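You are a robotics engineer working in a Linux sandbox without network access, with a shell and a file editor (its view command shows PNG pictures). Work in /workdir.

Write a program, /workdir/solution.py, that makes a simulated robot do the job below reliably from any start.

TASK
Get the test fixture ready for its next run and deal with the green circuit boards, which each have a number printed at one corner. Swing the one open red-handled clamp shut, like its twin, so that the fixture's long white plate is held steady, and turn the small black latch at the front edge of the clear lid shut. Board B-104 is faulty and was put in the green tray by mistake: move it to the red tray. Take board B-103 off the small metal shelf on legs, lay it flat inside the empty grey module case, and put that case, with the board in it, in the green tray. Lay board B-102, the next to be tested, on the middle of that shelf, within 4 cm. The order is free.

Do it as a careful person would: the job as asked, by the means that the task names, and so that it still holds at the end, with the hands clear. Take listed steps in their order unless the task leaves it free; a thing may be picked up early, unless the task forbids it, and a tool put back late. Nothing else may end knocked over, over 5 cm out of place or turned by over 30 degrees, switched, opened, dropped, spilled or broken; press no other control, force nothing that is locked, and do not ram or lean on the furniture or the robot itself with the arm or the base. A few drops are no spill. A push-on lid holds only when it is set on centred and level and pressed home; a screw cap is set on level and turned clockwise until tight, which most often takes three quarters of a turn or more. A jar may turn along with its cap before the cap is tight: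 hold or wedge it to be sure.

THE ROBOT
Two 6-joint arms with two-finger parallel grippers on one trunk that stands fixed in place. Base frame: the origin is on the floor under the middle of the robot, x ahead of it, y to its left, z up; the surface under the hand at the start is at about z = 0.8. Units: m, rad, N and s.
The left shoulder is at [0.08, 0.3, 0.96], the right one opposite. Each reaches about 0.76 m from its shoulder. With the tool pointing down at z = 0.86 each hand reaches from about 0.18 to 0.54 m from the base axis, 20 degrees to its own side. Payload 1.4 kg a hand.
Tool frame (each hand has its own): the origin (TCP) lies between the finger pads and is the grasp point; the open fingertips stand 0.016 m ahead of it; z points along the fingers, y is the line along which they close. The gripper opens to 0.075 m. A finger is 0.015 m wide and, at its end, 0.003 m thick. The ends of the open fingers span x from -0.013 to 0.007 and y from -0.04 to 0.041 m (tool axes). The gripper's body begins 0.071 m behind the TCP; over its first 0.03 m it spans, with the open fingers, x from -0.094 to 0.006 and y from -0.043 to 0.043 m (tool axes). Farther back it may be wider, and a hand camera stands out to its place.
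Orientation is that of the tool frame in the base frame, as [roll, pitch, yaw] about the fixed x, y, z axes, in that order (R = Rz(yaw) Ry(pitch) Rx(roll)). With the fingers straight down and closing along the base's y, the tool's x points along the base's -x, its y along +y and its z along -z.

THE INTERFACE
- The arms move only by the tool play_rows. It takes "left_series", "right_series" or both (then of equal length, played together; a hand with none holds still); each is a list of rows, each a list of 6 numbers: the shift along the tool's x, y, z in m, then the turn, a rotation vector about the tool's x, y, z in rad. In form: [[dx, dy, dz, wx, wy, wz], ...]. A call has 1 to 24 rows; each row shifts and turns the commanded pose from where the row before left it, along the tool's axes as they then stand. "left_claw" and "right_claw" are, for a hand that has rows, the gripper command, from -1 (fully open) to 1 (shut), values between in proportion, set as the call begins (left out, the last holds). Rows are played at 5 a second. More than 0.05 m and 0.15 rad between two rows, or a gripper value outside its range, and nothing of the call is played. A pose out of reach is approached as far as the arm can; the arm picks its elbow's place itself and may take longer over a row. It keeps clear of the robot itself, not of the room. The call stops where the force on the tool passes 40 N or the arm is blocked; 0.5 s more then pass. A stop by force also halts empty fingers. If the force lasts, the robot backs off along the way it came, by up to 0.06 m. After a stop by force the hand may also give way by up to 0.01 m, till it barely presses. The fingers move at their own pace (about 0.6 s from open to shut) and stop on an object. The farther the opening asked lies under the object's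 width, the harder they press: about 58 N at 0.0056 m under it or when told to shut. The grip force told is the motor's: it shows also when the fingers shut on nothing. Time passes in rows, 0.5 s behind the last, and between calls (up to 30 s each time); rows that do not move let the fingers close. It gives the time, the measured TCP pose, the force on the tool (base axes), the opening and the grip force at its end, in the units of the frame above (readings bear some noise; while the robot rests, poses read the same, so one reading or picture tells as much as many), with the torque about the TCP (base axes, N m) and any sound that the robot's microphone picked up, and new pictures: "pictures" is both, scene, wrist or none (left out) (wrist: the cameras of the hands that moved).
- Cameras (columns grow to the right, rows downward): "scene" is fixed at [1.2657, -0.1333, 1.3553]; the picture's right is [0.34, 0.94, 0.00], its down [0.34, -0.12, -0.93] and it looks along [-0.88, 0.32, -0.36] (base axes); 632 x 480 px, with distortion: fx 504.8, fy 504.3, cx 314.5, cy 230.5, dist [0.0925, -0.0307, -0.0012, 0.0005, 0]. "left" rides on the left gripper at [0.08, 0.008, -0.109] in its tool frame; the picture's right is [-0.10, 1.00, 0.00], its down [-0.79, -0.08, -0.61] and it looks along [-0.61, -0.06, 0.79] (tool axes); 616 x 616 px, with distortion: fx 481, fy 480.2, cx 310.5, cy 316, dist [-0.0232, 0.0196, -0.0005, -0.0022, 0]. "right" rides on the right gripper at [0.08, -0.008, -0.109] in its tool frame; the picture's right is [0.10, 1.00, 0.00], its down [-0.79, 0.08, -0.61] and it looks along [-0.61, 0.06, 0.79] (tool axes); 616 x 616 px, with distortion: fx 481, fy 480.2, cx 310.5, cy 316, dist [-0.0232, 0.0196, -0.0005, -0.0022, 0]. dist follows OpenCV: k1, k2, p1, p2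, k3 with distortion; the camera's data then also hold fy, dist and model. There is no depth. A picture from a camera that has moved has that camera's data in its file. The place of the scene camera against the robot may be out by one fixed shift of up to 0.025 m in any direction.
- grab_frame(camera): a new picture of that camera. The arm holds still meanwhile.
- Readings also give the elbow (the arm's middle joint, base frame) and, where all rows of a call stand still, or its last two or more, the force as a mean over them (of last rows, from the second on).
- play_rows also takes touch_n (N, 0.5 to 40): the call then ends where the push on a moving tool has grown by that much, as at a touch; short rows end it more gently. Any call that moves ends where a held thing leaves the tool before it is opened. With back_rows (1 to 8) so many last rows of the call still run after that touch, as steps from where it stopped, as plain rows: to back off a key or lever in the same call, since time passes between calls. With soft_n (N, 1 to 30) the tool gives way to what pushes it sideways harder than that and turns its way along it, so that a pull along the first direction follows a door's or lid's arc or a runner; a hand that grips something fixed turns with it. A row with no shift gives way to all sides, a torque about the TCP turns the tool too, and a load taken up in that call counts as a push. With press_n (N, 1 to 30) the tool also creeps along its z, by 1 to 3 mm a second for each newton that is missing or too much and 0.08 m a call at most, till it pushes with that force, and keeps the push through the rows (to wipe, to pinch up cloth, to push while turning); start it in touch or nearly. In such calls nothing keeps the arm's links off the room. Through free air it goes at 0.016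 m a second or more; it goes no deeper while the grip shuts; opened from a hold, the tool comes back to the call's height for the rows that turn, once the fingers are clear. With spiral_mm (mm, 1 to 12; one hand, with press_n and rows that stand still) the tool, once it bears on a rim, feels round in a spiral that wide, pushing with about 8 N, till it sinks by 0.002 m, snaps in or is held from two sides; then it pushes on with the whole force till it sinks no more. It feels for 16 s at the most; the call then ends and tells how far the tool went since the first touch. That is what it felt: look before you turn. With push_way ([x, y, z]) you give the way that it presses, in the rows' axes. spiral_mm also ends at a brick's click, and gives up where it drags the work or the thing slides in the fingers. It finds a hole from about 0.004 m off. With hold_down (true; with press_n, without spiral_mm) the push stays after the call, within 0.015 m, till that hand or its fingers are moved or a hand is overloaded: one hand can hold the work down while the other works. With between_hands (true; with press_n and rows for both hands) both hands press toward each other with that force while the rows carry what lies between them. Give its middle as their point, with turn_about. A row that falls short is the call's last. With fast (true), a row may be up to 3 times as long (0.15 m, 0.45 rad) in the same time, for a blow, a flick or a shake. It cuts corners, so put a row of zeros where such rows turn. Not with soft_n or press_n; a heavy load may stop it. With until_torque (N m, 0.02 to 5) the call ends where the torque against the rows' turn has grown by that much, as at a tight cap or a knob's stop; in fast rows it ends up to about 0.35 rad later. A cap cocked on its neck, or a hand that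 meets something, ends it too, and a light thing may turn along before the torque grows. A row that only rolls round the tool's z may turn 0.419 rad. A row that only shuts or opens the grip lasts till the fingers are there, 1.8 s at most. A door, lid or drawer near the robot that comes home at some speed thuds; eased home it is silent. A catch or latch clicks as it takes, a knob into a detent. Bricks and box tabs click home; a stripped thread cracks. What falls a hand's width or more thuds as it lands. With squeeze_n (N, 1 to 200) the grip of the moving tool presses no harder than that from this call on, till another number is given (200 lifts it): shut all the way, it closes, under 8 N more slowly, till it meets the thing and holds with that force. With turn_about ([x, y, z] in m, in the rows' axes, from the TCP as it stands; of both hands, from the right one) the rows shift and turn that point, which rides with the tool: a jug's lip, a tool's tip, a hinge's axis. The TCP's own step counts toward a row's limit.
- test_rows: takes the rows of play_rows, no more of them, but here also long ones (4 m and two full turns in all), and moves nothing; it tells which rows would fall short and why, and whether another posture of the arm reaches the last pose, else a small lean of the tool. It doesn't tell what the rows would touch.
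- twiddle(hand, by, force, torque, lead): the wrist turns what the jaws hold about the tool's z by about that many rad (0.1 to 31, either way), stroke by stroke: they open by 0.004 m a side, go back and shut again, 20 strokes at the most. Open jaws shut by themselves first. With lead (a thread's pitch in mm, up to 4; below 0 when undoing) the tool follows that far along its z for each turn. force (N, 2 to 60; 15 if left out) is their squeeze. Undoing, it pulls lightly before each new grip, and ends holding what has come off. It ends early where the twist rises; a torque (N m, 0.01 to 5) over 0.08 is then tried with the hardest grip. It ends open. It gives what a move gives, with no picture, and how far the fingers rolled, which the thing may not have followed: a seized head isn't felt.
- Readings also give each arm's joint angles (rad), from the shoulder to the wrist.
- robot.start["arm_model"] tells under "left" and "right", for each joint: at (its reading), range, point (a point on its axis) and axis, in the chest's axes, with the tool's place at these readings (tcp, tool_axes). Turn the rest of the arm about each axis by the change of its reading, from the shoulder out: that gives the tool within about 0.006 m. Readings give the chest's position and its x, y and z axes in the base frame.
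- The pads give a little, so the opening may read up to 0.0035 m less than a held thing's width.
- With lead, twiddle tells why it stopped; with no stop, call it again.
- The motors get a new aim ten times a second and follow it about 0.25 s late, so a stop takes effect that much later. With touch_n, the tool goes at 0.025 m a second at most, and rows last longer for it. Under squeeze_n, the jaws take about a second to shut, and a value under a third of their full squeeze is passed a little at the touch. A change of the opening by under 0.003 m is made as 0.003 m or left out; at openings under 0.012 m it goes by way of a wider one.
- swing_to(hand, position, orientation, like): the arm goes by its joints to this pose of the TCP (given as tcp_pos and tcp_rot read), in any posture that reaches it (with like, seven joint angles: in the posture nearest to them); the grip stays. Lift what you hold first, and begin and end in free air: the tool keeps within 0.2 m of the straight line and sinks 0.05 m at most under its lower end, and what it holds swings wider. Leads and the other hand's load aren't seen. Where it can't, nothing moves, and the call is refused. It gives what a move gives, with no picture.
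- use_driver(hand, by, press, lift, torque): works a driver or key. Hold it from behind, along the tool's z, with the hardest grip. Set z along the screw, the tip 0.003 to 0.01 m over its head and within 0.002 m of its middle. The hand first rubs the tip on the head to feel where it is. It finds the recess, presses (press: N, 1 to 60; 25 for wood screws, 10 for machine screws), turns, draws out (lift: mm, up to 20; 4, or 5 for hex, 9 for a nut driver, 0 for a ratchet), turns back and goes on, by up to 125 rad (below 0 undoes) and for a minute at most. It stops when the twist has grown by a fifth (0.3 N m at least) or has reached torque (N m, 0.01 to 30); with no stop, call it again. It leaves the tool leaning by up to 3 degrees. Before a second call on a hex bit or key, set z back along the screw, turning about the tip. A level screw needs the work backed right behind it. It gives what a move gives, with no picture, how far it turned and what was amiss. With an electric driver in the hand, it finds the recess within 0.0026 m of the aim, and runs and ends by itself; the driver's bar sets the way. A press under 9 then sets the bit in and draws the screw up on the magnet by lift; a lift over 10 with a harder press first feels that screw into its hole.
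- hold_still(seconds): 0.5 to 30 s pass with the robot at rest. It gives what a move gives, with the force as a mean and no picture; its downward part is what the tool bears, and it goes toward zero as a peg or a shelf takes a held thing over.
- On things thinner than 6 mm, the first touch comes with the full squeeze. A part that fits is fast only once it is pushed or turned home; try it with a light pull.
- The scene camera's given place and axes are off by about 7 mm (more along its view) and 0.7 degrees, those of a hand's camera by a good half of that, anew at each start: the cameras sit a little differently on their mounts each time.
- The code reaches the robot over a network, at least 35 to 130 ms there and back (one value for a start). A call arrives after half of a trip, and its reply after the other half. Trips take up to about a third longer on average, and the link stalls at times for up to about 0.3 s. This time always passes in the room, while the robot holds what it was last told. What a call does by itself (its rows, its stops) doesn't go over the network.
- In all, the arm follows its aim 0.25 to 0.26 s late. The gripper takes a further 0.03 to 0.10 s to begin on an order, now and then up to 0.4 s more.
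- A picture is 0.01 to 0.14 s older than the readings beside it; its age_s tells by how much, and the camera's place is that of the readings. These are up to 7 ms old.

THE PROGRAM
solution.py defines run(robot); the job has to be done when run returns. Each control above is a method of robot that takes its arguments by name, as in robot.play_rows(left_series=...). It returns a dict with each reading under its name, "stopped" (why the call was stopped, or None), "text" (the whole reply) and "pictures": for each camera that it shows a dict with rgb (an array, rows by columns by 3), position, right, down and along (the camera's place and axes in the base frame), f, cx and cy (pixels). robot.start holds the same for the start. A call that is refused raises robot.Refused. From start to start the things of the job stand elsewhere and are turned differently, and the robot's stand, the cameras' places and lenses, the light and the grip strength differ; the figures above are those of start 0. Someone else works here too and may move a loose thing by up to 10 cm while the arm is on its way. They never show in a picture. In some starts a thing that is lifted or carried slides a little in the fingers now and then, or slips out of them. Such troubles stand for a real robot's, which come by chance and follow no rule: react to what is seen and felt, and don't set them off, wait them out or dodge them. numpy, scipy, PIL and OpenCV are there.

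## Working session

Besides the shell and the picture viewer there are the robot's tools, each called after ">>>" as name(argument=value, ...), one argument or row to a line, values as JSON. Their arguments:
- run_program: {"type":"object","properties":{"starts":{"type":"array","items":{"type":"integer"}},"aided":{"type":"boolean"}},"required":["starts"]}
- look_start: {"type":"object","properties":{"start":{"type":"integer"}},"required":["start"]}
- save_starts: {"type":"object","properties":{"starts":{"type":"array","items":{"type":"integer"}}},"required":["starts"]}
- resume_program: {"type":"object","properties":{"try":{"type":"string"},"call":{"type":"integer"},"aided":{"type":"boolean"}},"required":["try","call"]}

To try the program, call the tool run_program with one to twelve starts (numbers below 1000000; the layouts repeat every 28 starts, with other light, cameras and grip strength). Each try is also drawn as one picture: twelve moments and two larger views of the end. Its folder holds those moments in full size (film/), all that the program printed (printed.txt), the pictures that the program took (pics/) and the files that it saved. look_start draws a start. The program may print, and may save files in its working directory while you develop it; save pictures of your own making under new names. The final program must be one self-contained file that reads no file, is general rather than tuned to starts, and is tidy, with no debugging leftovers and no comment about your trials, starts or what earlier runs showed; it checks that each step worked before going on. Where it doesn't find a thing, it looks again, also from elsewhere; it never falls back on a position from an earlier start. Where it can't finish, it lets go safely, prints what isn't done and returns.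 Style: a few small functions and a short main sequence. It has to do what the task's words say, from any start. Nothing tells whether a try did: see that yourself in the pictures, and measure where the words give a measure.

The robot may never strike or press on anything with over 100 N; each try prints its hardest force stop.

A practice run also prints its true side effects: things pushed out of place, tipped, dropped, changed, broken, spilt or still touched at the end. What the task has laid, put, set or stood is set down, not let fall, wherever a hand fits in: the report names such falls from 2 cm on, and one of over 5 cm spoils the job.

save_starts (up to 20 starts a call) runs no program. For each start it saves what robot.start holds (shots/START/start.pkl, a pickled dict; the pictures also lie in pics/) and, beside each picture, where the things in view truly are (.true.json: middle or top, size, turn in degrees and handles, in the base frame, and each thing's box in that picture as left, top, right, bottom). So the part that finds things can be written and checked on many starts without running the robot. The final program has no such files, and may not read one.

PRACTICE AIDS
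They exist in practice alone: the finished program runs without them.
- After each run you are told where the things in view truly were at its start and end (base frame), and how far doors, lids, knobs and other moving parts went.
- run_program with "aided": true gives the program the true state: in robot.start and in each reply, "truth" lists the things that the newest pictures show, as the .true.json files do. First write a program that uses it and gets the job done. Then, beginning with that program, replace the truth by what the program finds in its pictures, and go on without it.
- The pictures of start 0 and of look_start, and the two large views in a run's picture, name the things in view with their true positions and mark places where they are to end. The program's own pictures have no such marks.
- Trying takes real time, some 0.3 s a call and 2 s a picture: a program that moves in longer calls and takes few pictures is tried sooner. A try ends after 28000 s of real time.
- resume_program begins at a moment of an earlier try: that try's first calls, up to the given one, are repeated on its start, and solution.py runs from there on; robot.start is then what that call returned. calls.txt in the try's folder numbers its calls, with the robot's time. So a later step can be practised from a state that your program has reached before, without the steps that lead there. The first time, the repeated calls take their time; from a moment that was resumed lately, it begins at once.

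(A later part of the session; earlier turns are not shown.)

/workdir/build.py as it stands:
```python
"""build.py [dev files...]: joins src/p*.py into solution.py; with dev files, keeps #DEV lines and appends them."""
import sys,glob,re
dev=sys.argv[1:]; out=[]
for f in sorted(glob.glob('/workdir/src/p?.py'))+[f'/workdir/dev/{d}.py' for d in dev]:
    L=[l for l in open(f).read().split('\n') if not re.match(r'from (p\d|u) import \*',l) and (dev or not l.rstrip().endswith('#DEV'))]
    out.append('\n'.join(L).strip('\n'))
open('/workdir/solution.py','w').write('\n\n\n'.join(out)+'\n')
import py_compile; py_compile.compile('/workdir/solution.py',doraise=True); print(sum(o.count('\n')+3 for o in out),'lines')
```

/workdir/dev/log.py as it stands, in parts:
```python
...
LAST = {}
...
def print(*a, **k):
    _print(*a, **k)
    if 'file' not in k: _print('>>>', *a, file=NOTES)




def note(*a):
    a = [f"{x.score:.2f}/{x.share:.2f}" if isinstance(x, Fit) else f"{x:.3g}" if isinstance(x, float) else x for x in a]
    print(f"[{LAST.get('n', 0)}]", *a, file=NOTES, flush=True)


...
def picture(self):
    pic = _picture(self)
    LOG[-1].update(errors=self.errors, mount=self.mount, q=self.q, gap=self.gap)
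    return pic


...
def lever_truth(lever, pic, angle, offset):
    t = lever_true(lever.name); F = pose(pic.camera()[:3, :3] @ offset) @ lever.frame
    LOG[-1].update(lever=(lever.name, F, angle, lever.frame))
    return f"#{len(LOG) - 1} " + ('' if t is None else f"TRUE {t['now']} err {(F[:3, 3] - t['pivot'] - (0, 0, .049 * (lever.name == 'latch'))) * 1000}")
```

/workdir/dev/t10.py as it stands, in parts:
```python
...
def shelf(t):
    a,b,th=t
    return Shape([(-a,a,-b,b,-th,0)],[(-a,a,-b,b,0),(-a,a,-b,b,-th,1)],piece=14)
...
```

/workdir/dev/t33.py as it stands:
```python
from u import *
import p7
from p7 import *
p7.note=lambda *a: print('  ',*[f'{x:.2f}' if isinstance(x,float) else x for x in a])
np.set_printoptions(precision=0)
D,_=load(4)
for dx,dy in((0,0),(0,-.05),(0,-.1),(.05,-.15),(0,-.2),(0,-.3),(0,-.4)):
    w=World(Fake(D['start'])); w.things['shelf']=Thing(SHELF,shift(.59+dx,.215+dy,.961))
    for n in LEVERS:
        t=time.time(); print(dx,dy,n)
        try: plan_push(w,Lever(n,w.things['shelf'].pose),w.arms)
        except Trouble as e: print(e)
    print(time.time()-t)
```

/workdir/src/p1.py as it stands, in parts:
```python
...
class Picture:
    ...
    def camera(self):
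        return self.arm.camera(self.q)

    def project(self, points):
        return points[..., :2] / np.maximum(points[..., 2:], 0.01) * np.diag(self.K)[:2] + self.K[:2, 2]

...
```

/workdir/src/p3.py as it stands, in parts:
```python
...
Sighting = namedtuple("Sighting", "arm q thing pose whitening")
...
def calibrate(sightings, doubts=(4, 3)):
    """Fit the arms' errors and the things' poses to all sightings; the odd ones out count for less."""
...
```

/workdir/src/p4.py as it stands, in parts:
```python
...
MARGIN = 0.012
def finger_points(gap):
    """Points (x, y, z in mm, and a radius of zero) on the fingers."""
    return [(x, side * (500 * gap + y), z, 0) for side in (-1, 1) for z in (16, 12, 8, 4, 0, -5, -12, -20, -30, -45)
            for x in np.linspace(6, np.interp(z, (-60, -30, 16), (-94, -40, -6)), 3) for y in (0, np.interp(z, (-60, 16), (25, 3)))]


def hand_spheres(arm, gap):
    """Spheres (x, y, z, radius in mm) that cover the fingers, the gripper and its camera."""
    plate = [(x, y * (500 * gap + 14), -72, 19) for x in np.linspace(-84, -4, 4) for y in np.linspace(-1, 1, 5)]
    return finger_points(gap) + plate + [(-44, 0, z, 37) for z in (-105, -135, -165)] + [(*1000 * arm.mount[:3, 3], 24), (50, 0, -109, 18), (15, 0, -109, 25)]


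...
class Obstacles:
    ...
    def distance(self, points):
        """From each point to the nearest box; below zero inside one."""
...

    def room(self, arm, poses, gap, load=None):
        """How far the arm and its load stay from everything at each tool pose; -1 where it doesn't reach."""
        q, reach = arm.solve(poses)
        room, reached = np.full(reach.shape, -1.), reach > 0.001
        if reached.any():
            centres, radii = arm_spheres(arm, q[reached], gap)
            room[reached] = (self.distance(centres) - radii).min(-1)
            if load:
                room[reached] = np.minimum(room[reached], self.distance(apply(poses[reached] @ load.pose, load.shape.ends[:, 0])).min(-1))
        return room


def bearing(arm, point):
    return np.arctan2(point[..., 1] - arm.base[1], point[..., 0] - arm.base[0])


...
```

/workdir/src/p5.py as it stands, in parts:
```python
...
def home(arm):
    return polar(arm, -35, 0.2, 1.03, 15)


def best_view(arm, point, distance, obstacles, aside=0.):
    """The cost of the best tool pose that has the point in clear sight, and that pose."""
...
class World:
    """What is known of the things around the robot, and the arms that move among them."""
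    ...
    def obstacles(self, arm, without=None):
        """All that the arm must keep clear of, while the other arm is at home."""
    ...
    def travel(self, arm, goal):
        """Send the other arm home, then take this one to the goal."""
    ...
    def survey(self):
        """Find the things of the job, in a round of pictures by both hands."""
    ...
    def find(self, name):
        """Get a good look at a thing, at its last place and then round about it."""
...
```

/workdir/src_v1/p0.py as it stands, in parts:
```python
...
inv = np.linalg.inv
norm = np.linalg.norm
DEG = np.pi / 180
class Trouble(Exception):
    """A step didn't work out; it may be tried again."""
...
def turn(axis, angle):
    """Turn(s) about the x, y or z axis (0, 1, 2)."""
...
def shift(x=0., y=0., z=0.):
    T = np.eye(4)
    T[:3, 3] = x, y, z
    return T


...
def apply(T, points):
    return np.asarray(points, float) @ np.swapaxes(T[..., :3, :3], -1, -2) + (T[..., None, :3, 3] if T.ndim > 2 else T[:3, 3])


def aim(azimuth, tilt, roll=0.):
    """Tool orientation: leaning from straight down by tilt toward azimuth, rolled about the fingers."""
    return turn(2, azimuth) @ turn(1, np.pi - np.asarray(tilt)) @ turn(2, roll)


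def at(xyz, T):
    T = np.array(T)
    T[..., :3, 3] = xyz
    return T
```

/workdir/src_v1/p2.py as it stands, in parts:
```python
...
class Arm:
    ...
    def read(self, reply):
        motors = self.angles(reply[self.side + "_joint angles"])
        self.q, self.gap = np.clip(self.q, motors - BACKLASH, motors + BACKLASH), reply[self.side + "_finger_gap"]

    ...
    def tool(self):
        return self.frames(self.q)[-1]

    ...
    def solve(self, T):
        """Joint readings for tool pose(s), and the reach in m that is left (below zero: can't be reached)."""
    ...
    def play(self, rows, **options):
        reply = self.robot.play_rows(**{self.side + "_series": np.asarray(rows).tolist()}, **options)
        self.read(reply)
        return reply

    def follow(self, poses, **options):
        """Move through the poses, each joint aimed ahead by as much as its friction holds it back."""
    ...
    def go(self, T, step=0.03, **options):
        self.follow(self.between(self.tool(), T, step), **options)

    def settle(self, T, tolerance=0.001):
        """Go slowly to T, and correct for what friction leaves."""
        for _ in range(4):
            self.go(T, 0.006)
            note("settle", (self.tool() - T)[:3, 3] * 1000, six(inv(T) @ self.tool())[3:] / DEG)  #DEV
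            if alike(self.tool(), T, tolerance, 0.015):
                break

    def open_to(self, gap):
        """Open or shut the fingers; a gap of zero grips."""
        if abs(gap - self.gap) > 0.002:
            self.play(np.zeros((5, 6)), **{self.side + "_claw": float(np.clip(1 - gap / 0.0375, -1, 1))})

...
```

View /workdir/v/a.png

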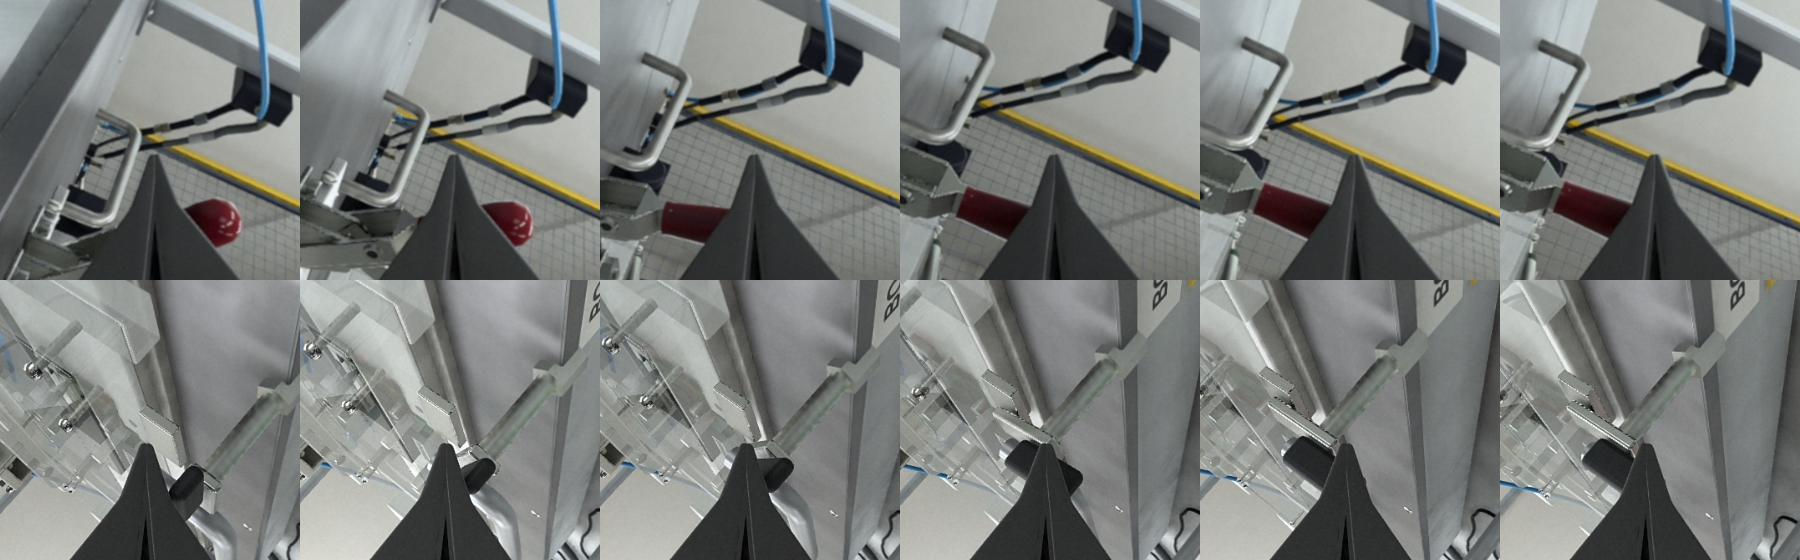

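```bash
cd /workdir && python3 - <<'E'
s=open('src/p4.py').read()
s=s.replace("plate = [(x, y * (500 * gap + 14), -72, 19)","plate = [(x, y * max(500 * gap + 14, 27), -72, 19)")
s=s.replace('''    def room(self, arm, poses, gap, load=None):
        """How far the arm and its load stay from everything at each tool pose; -1 where it doesn't reach."""
        q, reach = arm.solve(poses)
        room, reached = np.full(reach.shape, -1.), reach > 0.001''','''    def room(self, arm, poses, gap, load=None, spare=0.):
        """How far the arm and its load stay from everything at each tool pose, less a spare for all but the fingers; -1 out of reach."""
        q, reach = arm.solve(poses)
        room, reached = np.full(reach.shape, -1.), reach > -0.003''')
s=s.replace("room[reached] = (self.distance(centres) - radii).min(-1)","room[reached] = (self.distance(centres) - radii - spare * (radii > 0)).min(-1)")
open('src/p4.py','w').write(s)
E
cat > src/p7.py <<'E'
from p6 import *

Design = namedtuple("Design", "frame open key spheres contact corner lean")
LEVERS = {"clamp": Design(shift(.19, .131, -.061) @ turn(1, -90 * DEG), 58 * DEG, (3, -3, 0, 0),
                          [(55, -10.2, 0, 1), (55, 0.2, 0, 1), (55, -5, -4, 1), (55, -5, 4, 1), (84.3, -5, 0, 8.3)], (78, 3.3, -4), (93, 4), .024),
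          "latch": Design(shift(.0875, -.28, -.021) @ turn(2, np.pi), 90 * DEG, (-0.6, -0.6, -0.6, 1.2),
                          [(x, y, z, 2.2) for x in (-3.6, 20.3) for y in (-.5, .5) for z in (-3.3, 3.3)], (17, 2.7, -4.5), (23, 5.5), .009)}
CIRCLE = turn(2, np.arange(0, 360, 15) * DEG)[:, :3, 0]
GAP = 0.008


def outline_kernel(points):
    """A filter for the contrast across the hull of points (px from its middle)."""
    mask = cv2.fillConvexPoly(np.zeros((483, 483), np.float32), cv2.convexHull(np.int32(48 * points + 16 * 241)), 1, shift=4)
    mask = cv2.resize(mask, (161, 161), interpolation=cv2.INTER_AREA)
    kernel = mask - cv2.GaussianBlur(mask, (0, 0), 3)
    return 2 * kernel / abs(kernel).sum()


class Lever:
    """A handle that turns about its frame's z axis and is shut at the angle zero."""

    def __init__(self, name, shelf):
        self.name, self.design, self.shelf = name, LEVERS[name], shelf
        self.frame, self.angle, self.pushed, self.watcher = shelf.pose @ self.design.frame, self.design.open, False, None

    def match(self, pic, slack):
        """Score, angle and shift (camera frame) that lay the grip's outline best on the picture."""
        key = np.clip(pic.rgb / pic.white @ self.design.key[:3] + self.design.key[3], 0, 1).astype(np.float32)
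        spheres, found = np.divide(self.design.spheres, 1000), []
        for angle in np.arange(-6 * DEG, self.design.open + 0.1, 2 * DEG) if self.pushed else [self.angle]:
            centres = apply(inv(pic.camera()) @ self.frame @ turn(2, angle), spheres[:, :3])
            middle = centres.mean(0)
            window = cv2.getRectSubPix(key, (301, 301), tuple(pic.project(middle)))
            aside = np.moveaxis(np.mgrid[-70:71, -70:71][::-1], 0, -1) / np.diag(pic.K)[:2] * middle[2]
            for depth in np.linspace(-1.5, 1.5, 13) * slack:
                away = middle / norm(middle) * depth
                rim = pic.project(centres + away + CIRCLE[:, None] * spheres[:, 3:]).reshape(-1, 2) - pic.project(middle)
                score = cv2.matchTemplate(window, outline_kernel(rim), cv2.TM_CCORR) - 0.015 * ((aside ** 2).sum(2) + depth ** 2) / slack ** 2
                found.append((score.max(), angle, away + (*aside.reshape(-1, 2)[score.argmax()], 0)))
        return max(found, key=lambda f: f[0])

    def measure(self, world, arm):
        """Take a picture, and correct the lever's place and angle and the arm's calibration by it."""
        pic = arm.picture()
        score, angle, offset = self.match(pic, 0.005 if arm is self.watcher else 0.01)
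        note("lever", self.name, score, angle / DEG, pic.camera()[:3, :3] @ offset * 1000, lever_truth(self, pic, angle, offset))  #DEV
        if score < 0.25:
            raise Trouble(f"the {self.name} is not to be seen")
        seen, whitening = shift(*offset) @ inv(pic.camera()) @ self.frame, np.c_[np.eye(3), np.cross(np.eye(3), self.design.frame[:3, 3]).T]
        world.sightings.append(Sighting(arm, pic.q, self.shelf, seen @ inv(self.design.frame), whitening / 0.005))
        calibrate(world.sightings, (10, 4, 3))
        self.frame = at((pic.camera() @ seen)[:3, 3], self.shelf.pose @ self.design.frame)
        self.angle, self.watcher = max(angle, 0), arm

    def pushing(self, turns, angles, gap=0.):
        """For each orientation and angle: the tool pose with the shut fingers a gap behind the grip, and how far they overhang it."""
        frames, (x, y, z), (end, top) = self.frame @ turn(2, angles), self.design.contact, self.design.corner
        local, finger = at((0, 0, 0), inv(frames) @ turns[..., None, :, :]), np.array(finger_points(0))[:, :3] - (0, 0, 16)
        points, tip = apply(local, finger), finger[:, 2] == 0
        z = z - points[..., tip, 2].min(-1)
        lead = np.where((points[..., 0] < end - x) & (points[..., 2] < top - z[..., None]) | tip, points[..., 1], np.inf).min(-1)
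        place = np.stack([np.full_like(z, x), y - lead + 1000 * gap, z], -1) / 1000
        return frames @ at(place, local) @ shift(z=-0.016), (points[..., tip, 1].min(-1) - lead) / 1000

    def behind(self, turned, angle):
        return self.pushing(turned, [angle], GAP)[0][0]


def drawn_back(T):
    return T @ shift(-0.015, 0, -0.07)


def plan_push(world, lever, arms):
    """The arm and orientation that push the lever best, and the angle as far as which they reach."""
    swing, tilt, roll = (grid.ravel() * DEG for grid in np.meshgrid(np.arange(-42, 43, 6), np.arange(30, 97, 6), np.arange(-105, 106, 15)))
    angles, options = np.linspace(lever.angle, 0, 6), []
    for arm in arms:
        turns = aim(bearing(arm, lever.frame[:3, 3]) + swing, tilt, roll)
        poses, overhang = lever.pushing(turns, np.r_[angles[0], angles], np.r_[GAP, 0 * angles])
        reach, room = arm.solve(poses)[1], world.obstacles(arm, lever.name).room(arm, poses, 0, spare=0.008)
        fine = np.logical_and.accumulate((room > 0.001) & (world.obstacles(arm).room(arm, drawn_back(poses[:, :1]), 0) > MARGIN), 1)
        cost = np.where(fine, 0.04 / (reach + 0.01) + 0.01 / np.minimum(room, 0.02), 0).max(1) + 10 * (~fine).sum(1)
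        cost += 100 * overhang.max(1) + 3 * turns[:, :3, 2] @ lever.frame[:3, 2] + norm(arm.solve(poses[:, 0])[0] - arm.q, axis=1) * 0.3
        best = cost.argmin()
        note("push option", arm.side, cost[best], np.array([swing, tilt, roll])[:, best] / DEG, reach[best] * 1000, np.maximum(room[best] * 1000, -99), overhang[best] * 1000)  #DEV
        options.append((cost[best], arm, turns[best], angles[fine[best, 1:]]))
    _, arm, turned, reached = min(options, key=lambda option: option[0])
    if len(reached) < 2:
        raise Trouble(f"the {lever.name} is out of reach")
    return arm, turned, reached[-1]


def push(arm, lever, turned, end):
    """Sweep the shut fingers along the lever's arc and draw back; returns whether the lever's stop held them back."""
    try:
        arm.settle(lever.behind(turned, lever.angle), 0.002)
        lever.pushed = True
        arm.follow(lever.pushing(turned, np.linspace(lever.angle, end, 16))[0])
        before, lean = arm.tool(), -lever.frame[:3, 1] * lever.design.lean * (end == 0)
        rows = np.tile(np.r_[lean @ before[:3, :3] / 8, 0, 0, 0], (8, 1))
        arm.play(np.vstack([rows, np.zeros((2, 6))]))
        moved = (arm.tool() - before)[:3, 3] @ lean
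        note("lean", moved / lever.design.lean * 1000, LAST['reply'][arm.side + '_wrist_force'], (before - lever.pushing(turned, [end])[0][0])[:3, 3] @ lever.frame[:3, :3] * 1000)  #DEV
        arm.play(-rows)
        arm.go(lever.behind(turned, end), 0.006)
        return moved < 0.7 * lean @ lean
    finally:
        arm.go(drawn_back(arm.tool()), 0.012)


def shut(world, name):
    """Push a lever until it is felt and seen to be at its stop."""
    lever = Lever(name, world.things["shelf"])
    for attempt in range(6):
        try:
            arm = plan_push(world, lever, world.arms)[0]
            if arm is not lever.watcher:
                grip = apply(lever.frame @ turn(2, lever.angle), np.divide(lever.design.contact, 1000))
                world.travel(arm, best_view(arm, grip, 0.25, world.obstacles(arm), 0.5 * (attempt % 3 - 1) * (attempt > 0))[1])
                lever.measure(world, arm)
            _, turned, _ = plan_push(world, lever, [arm])
            arm.open_to(0)
            world.travel(arm, drawn_back(lever.behind(turned, lever.angle)))
            lever.measure(world, arm)
            _, turned, end = plan_push(world, lever, [arm])
            world.travel(arm, drawn_back(lever.behind(turned, lever.angle)))
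            stopped = push(arm, lever, turned, end)
            lever.measure(world, arm)
            if stopped and lever.angle < 7 * DEG:
                return True
        except Trouble as trouble:
            print(f"{name}: {trouble}")
            lever.watcher = None
    return False
E
./py dev/t33.py | grep -v " [67][0-9]\.[0-9]* \["
cat > dev/e6.py <<'E'
def _run(robot):
    world = World(robot)
    world.survey()
    world.find("B-102"); world.find("case"); world.find("B-103")
    for name in LEVERS: print(name, shut(world, name))
    world.travel(world.busy[0], home(world.busy[0]))
E
python3 build.py log e6
```

```text
0 0 clamp
1210 linesTraceback (most recent call last):
  File "/workdir/dev/t33.py", line 11, in <module>
    try: plan_push(w,Lever(n,w.things['shelf'].pose),w.arms)
                     ~~~~~^^^^^^^^^^^^^^^^^^^^^^^^^^
  File "/workdir/src/p7.py", line 25, in __init__
    self.frame, self.angle, self.pushed, self.watcher = shelf.pose @ self.design.frame, self.design.open, False, None
                                                        ^^^^^^^^^^
AttributeError: 'numpy.ndarray' object has no attribute 'pose'
```

```bash
cd /workdir && sed -i "s/w.things\['shelf'\].pose),w.arms/w.things['shelf']),w.arms/" dev/t33.py && ./py dev/t33.py | grep -v " [67][0-9]\.[0-9]* \["
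```

```text
0 0 clamp
   push option left -0.48 [-24.  84.  30.] [36. 37. 38. 39. 41. 43. 45.] [17. 24. 32. 30. 24. 19. 16.] [3. 3. 2. 2. 2. 1. 1.]
0 0 latch
   push option right 2.12 [ 18.  60. -45.] [48. 55. 62. 69. 75. 78. 80.] [ 5.  6.  9. 14. 20. 24. 28.] [7. 7. 4. 2. 0. 0. 0.]
0.9478588104248047
0 -0.05 clamp
   push option left -0.69 [-18.  84.  30.] [51. 51. 51. 51. 52. 52. 53.] [17. 23. 29. 27. 21. 17. 15.] [3. 3. 3. 2. 2. 2. 1.]
0 -0.05 latch
   push option right 1.84 [ 24.  54. -30.] [29. 36. 42. 48. 52. 56. 59.] [ 5.  8. 11. 16. 21. 25. 27.] [3. 3. 2. 0. 0. 0. 0.]
0.9172027111053467
0 -0.1 clamp
   push option left -0.69 [-18.  84.  30.] [54. 54. 54. 54. 53. 53. 52.] [17. 24. 35. 33. 27. 21. 16.] [3. 3. 2. 2. 2. 1. 1.]
0 -0.1 latch
   push option right 1.78 [ 30.  54. -30.] [32. 39. 45. 51. 55. 60. 62.] [ 5.  8. 11. 16. 21. 25. 27.] [3. 3. 2. 0. 0. 0. 0.]
0.8133525848388672
0.05 -0.15 clamp
   push option left 0.96 [-6. 84. 45.] [17. 16. 15. 13. 11.  9.  6.] [10. 16. 31. 38. 35. 32. 26.] [3. 3. 3. 3. 2. 2. 2.]
0.05 -0.15 latch
   push option right 2.50 [ 18.  60. -45.] [32. 40. 45. 52. 60. 64. 67.] [ 5.  6. 10. 15. 21. 26. 27.] [8. 8. 6. 4. 0. 0. 0.]
0.7584428787231445
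0 -0.2 clamp
   push option left -0.60 [-6. 84. 30.] [60. 59. 57. 54. 51. 48. 44.] [17. 23. 29. 26. 21. 17. 15.] [3. 3. 3. 2. 2. 2. 1.]
0 -0.2 latch
   push option right 1.84 [ 24.  54. -45.] [56. 63. 69. 75. 83. 87. 91.] [ 5.  6. 10. 15. 21. 26. 27.] [7. 7. 6. 3. 0. 0. 0.]
0.8574652671813965
0 -0.3 clamp
   push option left -0.08 [ 0. 84. 45.] [46. 44. 41. 37. 31. 25. 19.] [10. 17. 31. 44. 42. 37. 31.] [3. 3. 2. 2. 1. 0. 0.]
0 -0.3 latch
   push option right 2.17 [ 36.  54. -45.] [35. 43. 47. 53. 61. 66. 71.] [ 5.  6. 10. 15. 21. 25. 27.] [7. 7. 5. 3. 0. 0. 0.]
0.7021117210388184
0 -0.4 clamp
   push option left 14.39 [ 18.  84. -90.] [22. 20. 17. 13.  7.  0. -7.] [  2.   8.  22.  24.  15.   4. -99.] [1. 1. 1. 0. 0. 0. 0.]
0 -0.4 latch
   push option right 2.69 [ 30.  54. -60.] [33. 40. 44. 50. 58. 61. 61.] [ 5.  5.  7. 13. 20. 25. 29.] [12. 12. 10.  8.  4.  3.  2.]
0.6752862930297852
```

```bash
cd /workdir && sed -i 's/cost += 100 \* overhang.max(1)/cost += 250 * overhang.max(1)/; s/axis=1) \* 0.3$/axis=1) * 0.2/; s/0.04 \/ (reach + 0.01)/0.05 \/ (reach + 0.01)/' src/p7.py && ./py dev/t33.py | grep -v " [67][0-9]\.[0-9]* \[" | grep -A1 -E "clamp|latch" | grep push; python3 build.py log e6
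```

```text
   push option left -0.08 [-24.  84.  30.] [36. 37. 38. 39. 41. 43. 45.] [17. 24. 32. 30. 24. 19. 16.] [3. 3. 2. 2. 2. 1. 1.]
   push option right 2.81 [ 36.  72. -15.] [46. 53. 60. 66. 70. 74. 76.] [ 5.  7. 10. 15. 20. 25. 28.] [3. 3. 1. 0. 0. 0. 0.]
   push option left -0.32 [-18.  84.  30.] [51. 51. 51. 51. 52. 52. 53.] [17. 23. 29. 27. 21. 17. 15.] [3. 3. 3. 2. 2. 2. 1.]
   push option right 2.47 [ 24.  54. -30.] [29. 36. 42. 48. 52. 56. 59.] [ 5.  8. 11. 16. 21. 25. 27.] [3. 3. 2. 0. 0. 0. 0.]
   push option left -0.34 [-18.  84.  30.] [54. 54. 54. 54. 53. 53. 52.] [17. 24. 35. 33. 27. 21. 16.] [3. 3. 2. 2. 2. 1. 1.]
   push option right 2.38 [ 30.  54. -30.] [32. 39. 45. 51. 55. 60. 62.] [ 5.  8. 11. 16. 21. 25. 27.] [3. 3. 2. 0. 0. 0. 0.]
   push option left 1.77 [   0.   78. -105.] [8. 8. 8. 7. 7. 6. 5.] [10. 15. 25. 35. 32. 28. 26.] [1. 1. 1. 0. 0. 0. 0.]
   push option right 3.74 [ 18.  60. -45.] [32. 40. 45. 52. 60. 64. 67.] [ 5.  6. 10. 15. 21. 26. 27.] [8. 8. 6. 4. 0. 0. 0.]
   push option left -0.49 [-12.  72.  90.] [38. 39. 39. 40. 40. 41. 40.] [22. 28. 30. 28. 27. 27. 15.] [0. 0. 0. 0. 0. 0. 0.]
   push option right 2.88 [ 42.  54. -30.] [20. 27. 32. 38. 43. 48. 52.] [ 5.  8. 11. 16. 20. 25. 27.] [3. 3. 2. 0. 0. 0. 0.]
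   push option left 0.49 [ 0. 84. 45.] [46. 44. 41. 37. 31. 25. 19.] [10. 17. 31. 44. 42. 37. 31.] [3. 3. 2. 2. 1. 0. 0.]
   push option right 3.27 [ 36.  60. -45.] [56. 63. 67. 74. 81. 81. 82.] [ 5.  6.  9. 14. 21. 25. 27.] [7. 7. 6. 3. 0. 0. 0.]
   push option left 15.01 [ 18.  84. -90.] [22. 20. 17. 13.  7.  0. -7.] [  2.   8.  22.  24.  15.   4. -99.] [1. 1. 1. 0. 0. 0. 0.]
   push option right 4.04 [ 42.  60. -45.] [25. 32. 35. 41. 49. 54. 60.] [ 5.  6.  9. 15. 21. 26. 27.] [8. 8. 6. 4. 0. 0. 0.]
1210 lines
```

>>> run_program(
  starts=[3,1,2],
  aided=true,
)

```text
start 3: the program ran to its end; ended at 310 s after 140 calls; force stops 0; side effects: none; picture: runs/011_start3/film.png
truly, at the start (base frame, m): console-side clamp lever middle [0.78, -0.009, 0.932], turned to 58.0 degrees (shut 0.0, open 58.0); lid latch middle [0.677, -0.466, 0.936], turned to 90.0 degrees (shut 0.0, open 90.0); circuit board middle [0.4, -0.43, 0.813], turned 90.0 degrees; circuit board middle [0.621, -0.197, 0.97], turned 179.0 degrees; grey module case middle [0.425, -0.211, 0.807], turned -28.0 degrees; green tray top [0.4, -0.43, 0.803], turned 90.0 degrees; circuit board middle [0.265, -0.228, 0.809], turned -57.0 degrees; pick-off shelf top [0.59, -0.174, 0.961], turned 90.0 degrees; reset button middle [0.505, 0.325, 0.867], slid to -0.0 (shut 0.0, open 0.004); start button middle [0.505, 0.365, 0.867], slid to -0.0 (shut 0.0, open 0.004); emergency stop button middle [0.51, 0.235, 0.886], slid to 0.0 (shut 0.0, open 0.008); module cover middle [0.32, 0.4, 0.818], turned 90.0 degrees; pass tray middle [0.4, -0.43, 0.811], turned 90.0 degrees; electronics module middle [0.312, 0.4, 0.81], turned 90.0 degrees; tester mode dial middle [0.575, 0.3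, 0.869], turned to 0.0 degrees (shut 0.0, open 60.0); flash button middle [0.502, 0.148, 0.835], slid to -0.0 (shut 0.0, open 0.004)
truly, at the end (base frame, m): console-side clamp lever middle [0.78, -0.055, 0.955], turned to 1.8 degrees (shut 0.0, open 58.0); lid latch middle [0.677, -0.465, 0.936], turned to -0.0 degrees (shut 0.0, open 90.0); circuit board middle [0.4, -0.43, 0.813], turned 90.0 degrees; circuit board middle [0.621, -0.197, 0.97], turned 179.0 degrees; grey module case middle [0.425, -0.211, 0.807], turned -28.0 degrees; green tray top [0.4, -0.43, 0.803], turned 90.0 degrees; circuit board middle [0.265, -0.228, 0.809], turned -57.0 degrees; pick-off shelf top [0.59, -0.174, 0.961], turned 90.0 degrees; module cover middle [0.32, 0.4, 0.818], turned 90.0 degrees; electronics module middle [0.312, 0.4, 0.81], turned 90.0 degrees; module cover middle [0.32, 0.55, 0.818], turned 90.0 degrees; electronics module middle [0.312, 0.55, 0.81], turned 90.0 degrees; pass tray middle [0.4, -0.43, 0.811], turned 90.0 degrees; press ram middle [0.555, 0.525, 0.944], slid to -0.0 (shut 0.0, open 0.06); emergency stop button middle [0.51, 0.235, 0.886], slid to 0.0 (shut 0.0, open 0.008); press lever middle [0.606, 0.571, 1.084], turned to -0.0 degrees (shut 0.0, open 100.0)
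truly, parts that move: console-side clamp lever turns from 0 (shut) to 58 (open) degrees: 58 at the start, 1.5 to 58 on the way, 1.8 at the end; lid latch turns from 0 (shut) to 90 (open) degrees: 90 at the start, -0 to 90 on the way, -0 at the end; reset button slides from 0 (shut) to 4 (open) mm: -0 at the start, -0 to -0 on the way, -0 at the end; start button slides from 0 (shut) to 4 (open) mm: -0 at the start, -0 to -0 on the way, -0 at the end; emergency stop button slides from 0 (shut) to 8 (open) mm: 0 at the start, 0 to 0 on the way, 0 at the end; tester mode dial turns from 0 (shut) to 60 (open) degrees: 0 at the start, 0 to 0 on the way, 0 at the end; flash button slides from 0 (shut) to 4 (open) mm: -0 at the start, -0 to -0 on the way, -0 at the end; press lever turns from 0 (shut) to 100 (open) degrees: -0 at the start, -0 to -0 on the way, -0 at the end
clamp: the clamp is out of reach
clamp True
latch True

start 1: the program ran to its end; ended at 345 s after 155 calls; force stops 0; side effects: none; picture: runs/011_start1/film.png
truly, at the start (base frame, m): console-side clamp lever middle [0.83, 0.241, 0.932], turned to 58.0 degrees (shut 0.0, open 58.0); lid latch middle [0.727, -0.216, 0.936], turned to 90.0 degrees (shut 0.0, open 90.0); circuit board middle [0.45, -0.18, 0.813], turned 90.0 degrees; red tray top [0.381, 0.285, 0.803], turned -116.0 degrees; circuit board middle [0.627, 0.056, 0.97], turned 5.0 degrees; grey module case middle [0.457, 0.021, 0.807], turned 99.0 degrees; green tray top [0.45, -0.18, 0.803], turned 90.0 degrees; circuit board middle [0.318, 0.0, 0.809], turned 12.0 degrees; pick-off shelf top [0.64, 0.076, 0.961], turned 90.0 degrees; reject tray middle [0.381, 0.285, 0.811], turned -116.0 degrees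; pass tray middle [0.45, -0.18, 0.811], turned 90.0 degrees; programming plug middle [0.55, 0.345, 0.847], turned 90.0 degrees; flash button middle [0.552, 0.398, 0.835], slid to -0.0 (shut 0.0, open 0.004); electronics module middle [0.612, 0.235, 0.81], turned 93.0 degrees; module cover middle [0.62, 0.235, 0.818], turned 93.0 degrees; emergency stop button middle [0.56, 0.485, 0.886], slid to 0.0 (shut 0.0, open 0.008)
truly, at the end (base frame, m): console-side clamp lever middle [0.83, 0.193, 0.955], turned to -0.0 degrees (shut 0.0, open 58.0); lid latch middle [0.727, -0.215, 0.936], turned to 11.4 degrees (shut 0.0, open 90.0); circuit board middle [0.45, -0.18, 0.813], turned 90.0 degrees; red tray top [0.381, 0.285, 0.803], turned -116.0 degrees; circuit board middle [0.627, 0.056, 0.97], turned 5.0 degrees; grey module case middle [0.457, 0.021, 0.807], turned 99.0 degrees; green tray top [0.45, -0.18, 0.803], turned 90.0 degrees; circuit board middle [0.318, 0.0, 0.809], turned 12.0 degrees; pick-off shelf top [0.64, 0.076, 0.961], turned 90.0 degrees; reject tray middle [0.381, 0.285, 0.811], turned -116.0 degrees; module cover middle [0.37, 0.65, 0.818], turned 90.0 degrees; electronics module middle [0.362, 0.65, 0.81], turned 90.0 degrees; emergency stop button middle [0.56, 0.485, 0.886], slid to 0.0 (shut 0.0, open 0.008); programming plug middle [0.55, 0.345, 0.847], turned 90.0 degrees; flash button middle [0.552, 0.398, 0.835], slid to -0.0 (shut 0.0, open 0.004); pass tray middle [0.45, -0.18, 0.811], turned 90.0 degrees
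truly, parts that move: console-side clamp lever turns from 0 (shut) to 58 (open) degrees: 58 at the start, -0 to 58 on the way, -0 at the end; lid latch turns from 0 (shut) to 90 (open) degrees: 90 at the start, 11.4 to 90 on the way, 11.4 at the end; flash button slides from 0 (shut) to 4 (open) mm: -0 at the start, -0 to -0 on the way, -0 at the end; emergency stop button slides from 0 (shut) to 8 (open) mm: 0 at the start, 0 to 0 on the way, 0 at the end; reset button slides from 0 (shut) to 4 (open) mm: -0 at the start, -0 to -0 on the way, -0 at the end; console-side clamp arm turns from 0 (shut) to 90 (open) degrees: 88 at the start, 0 to 88 on the way, 0 at the end; air regulator knob turns from 0 (shut) to 270 (open) degrees: 225 at the start, 225 to 225 on the way, 225 at the end; air valve lever turns from 0 (shut) to 90 (open) degrees: 0 at the start, 0 to 0 on the way, 0 at the end
clamp True
latch False

start 2: the program ran to its end; ended at 206 s after 95 calls; force stops 0; side effects: none; picture: runs/011_start2/film.png
truly, at the start (base frame, m): console-side clamp lever middle [0.78, 0.091, 0.932], turned to 58.0 degrees (shut 0.0, open 58.0); lid latch middle [0.677, -0.366, 0.936], turned to 90.0 degrees (shut 0.0, open 90.0); circuit board middle [0.4, -0.33, 0.813], turned 90.0 degrees; circuit board middle [0.615, -0.077, 0.97], turned 2.0 degrees; grey module case middle [0.42, -0.121, 0.807], turned 158.0 degrees; green tray top [0.4, -0.33, 0.803], turned 90.0 degrees; circuit board middle [0.268, -0.143, 0.809], turned -166.0 degrees; pick-off shelf top [0.59, -0.074, 0.961], turned 90.0 degrees; pass tray middle [0.4, -0.33, 0.811], turned 90.0 degrees; emergency stop button middle [0.51, 0.335, 0.886], slid to 0.0 (shut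 0.0, open 0.008); flash button middle [0.502, 0.248, 0.835], slid to -0.0 (shut 0.0, open 0.004); programming plug middle [0.5, 0.195, 0.847], turned 90.0 degrees; reset button middle [0.505, 0.425, 0.867], slid to -0.0 (shut 0.0, open 0.004); start button middle [0.505, 0.465, 0.867], slid to -0.0 (shut 0.0, open 0.004); module cover middle [0.32, 0.5, 0.818], turned 90.0 degrees; electronics module middle [0.312, 0.5, 0.81], turned 90.0 degrees
truly, at the end (base frame, m): console-side clamp lever middle [0.78, 0.043, 0.955], turned to -0.0 degrees (shut 0.0, open 58.0); lid latch middle [0.677, -0.365, 0.936], turned to 6.0 degrees (shut 0.0, open 90.0); circuit board middle [0.4, -0.33, 0.813], turned 90.0 degrees; circuit board middle [0.615, -0.077, 0.97], turned 2.0 degrees; grey module case middle [0.42, -0.121, 0.807], turned 158.0 degrees; green tray top [0.4, -0.33, 0.803], turned 90.0 degrees; circuit board middle [0.268, -0.143, 0.809], turned -166.0 degrees; pick-off shelf top [0.59, -0.074, 0.961], turned 90.0 degrees; module cover middle [0.32, 0.5, 0.818], turned 90.0 degrees; electronics module middle [0.312, 0.5, 0.81], turned 90.0 degrees; pass tray middle [0.4, -0.33, 0.811], turned 90.0 degrees; reset button middle [0.505, 0.425, 0.867], slid to -0.0 (shut 0.0, open 0.004); start button middle [0.505, 0.465, 0.867], slid to -0.0 (shut 0.0, open 0.004); emergency stop button middle [0.51, 0.335, 0.886], slid to 0.0 (shut 0.0, open 0.008); module cover middle [0.32, 0.65, 0.818], turned 90.0 degrees; electronics module middle [0.312, 0.65, 0.81], turned 90.0 degrees
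truly, parts that move: console-side clamp lever turns from 0 (shut) to 58 (open) degrees: 58 at the start, -0 to 58 on the way, -0 at the end; lid latch turns from 0 (shut) to 90 (open) degrees: 90 at the start, 6 to 90 on the way, 6 at the end; emergency stop button slides from 0 (shut) to 8 (open) mm: 0 at the start, 0 to 0 on the way, 0 at the end; flash button slides from 0 (shut) to 4 (open) mm: -0 at the start, -0 to -0 on the way, -0 at the end; reset button slides from 0 (shut) to 4 (open) mm: -0 at the start, -0 to -0 on the way, -0 at the end; start button slides from 0 (shut) to 4 (open) mm: -0 at the start, -0 to -0 on the way, -0 at the end; tester power switch turns from 0 (shut) to 60 (open) degrees: 60 at the start, 60 to 60 on the way, 60 at the end; press ram slides from 0 (shut) to 60 (open) mm: -0 at the start, -0 to -0 on the way, -0 at the end
clamp True
latch True
```

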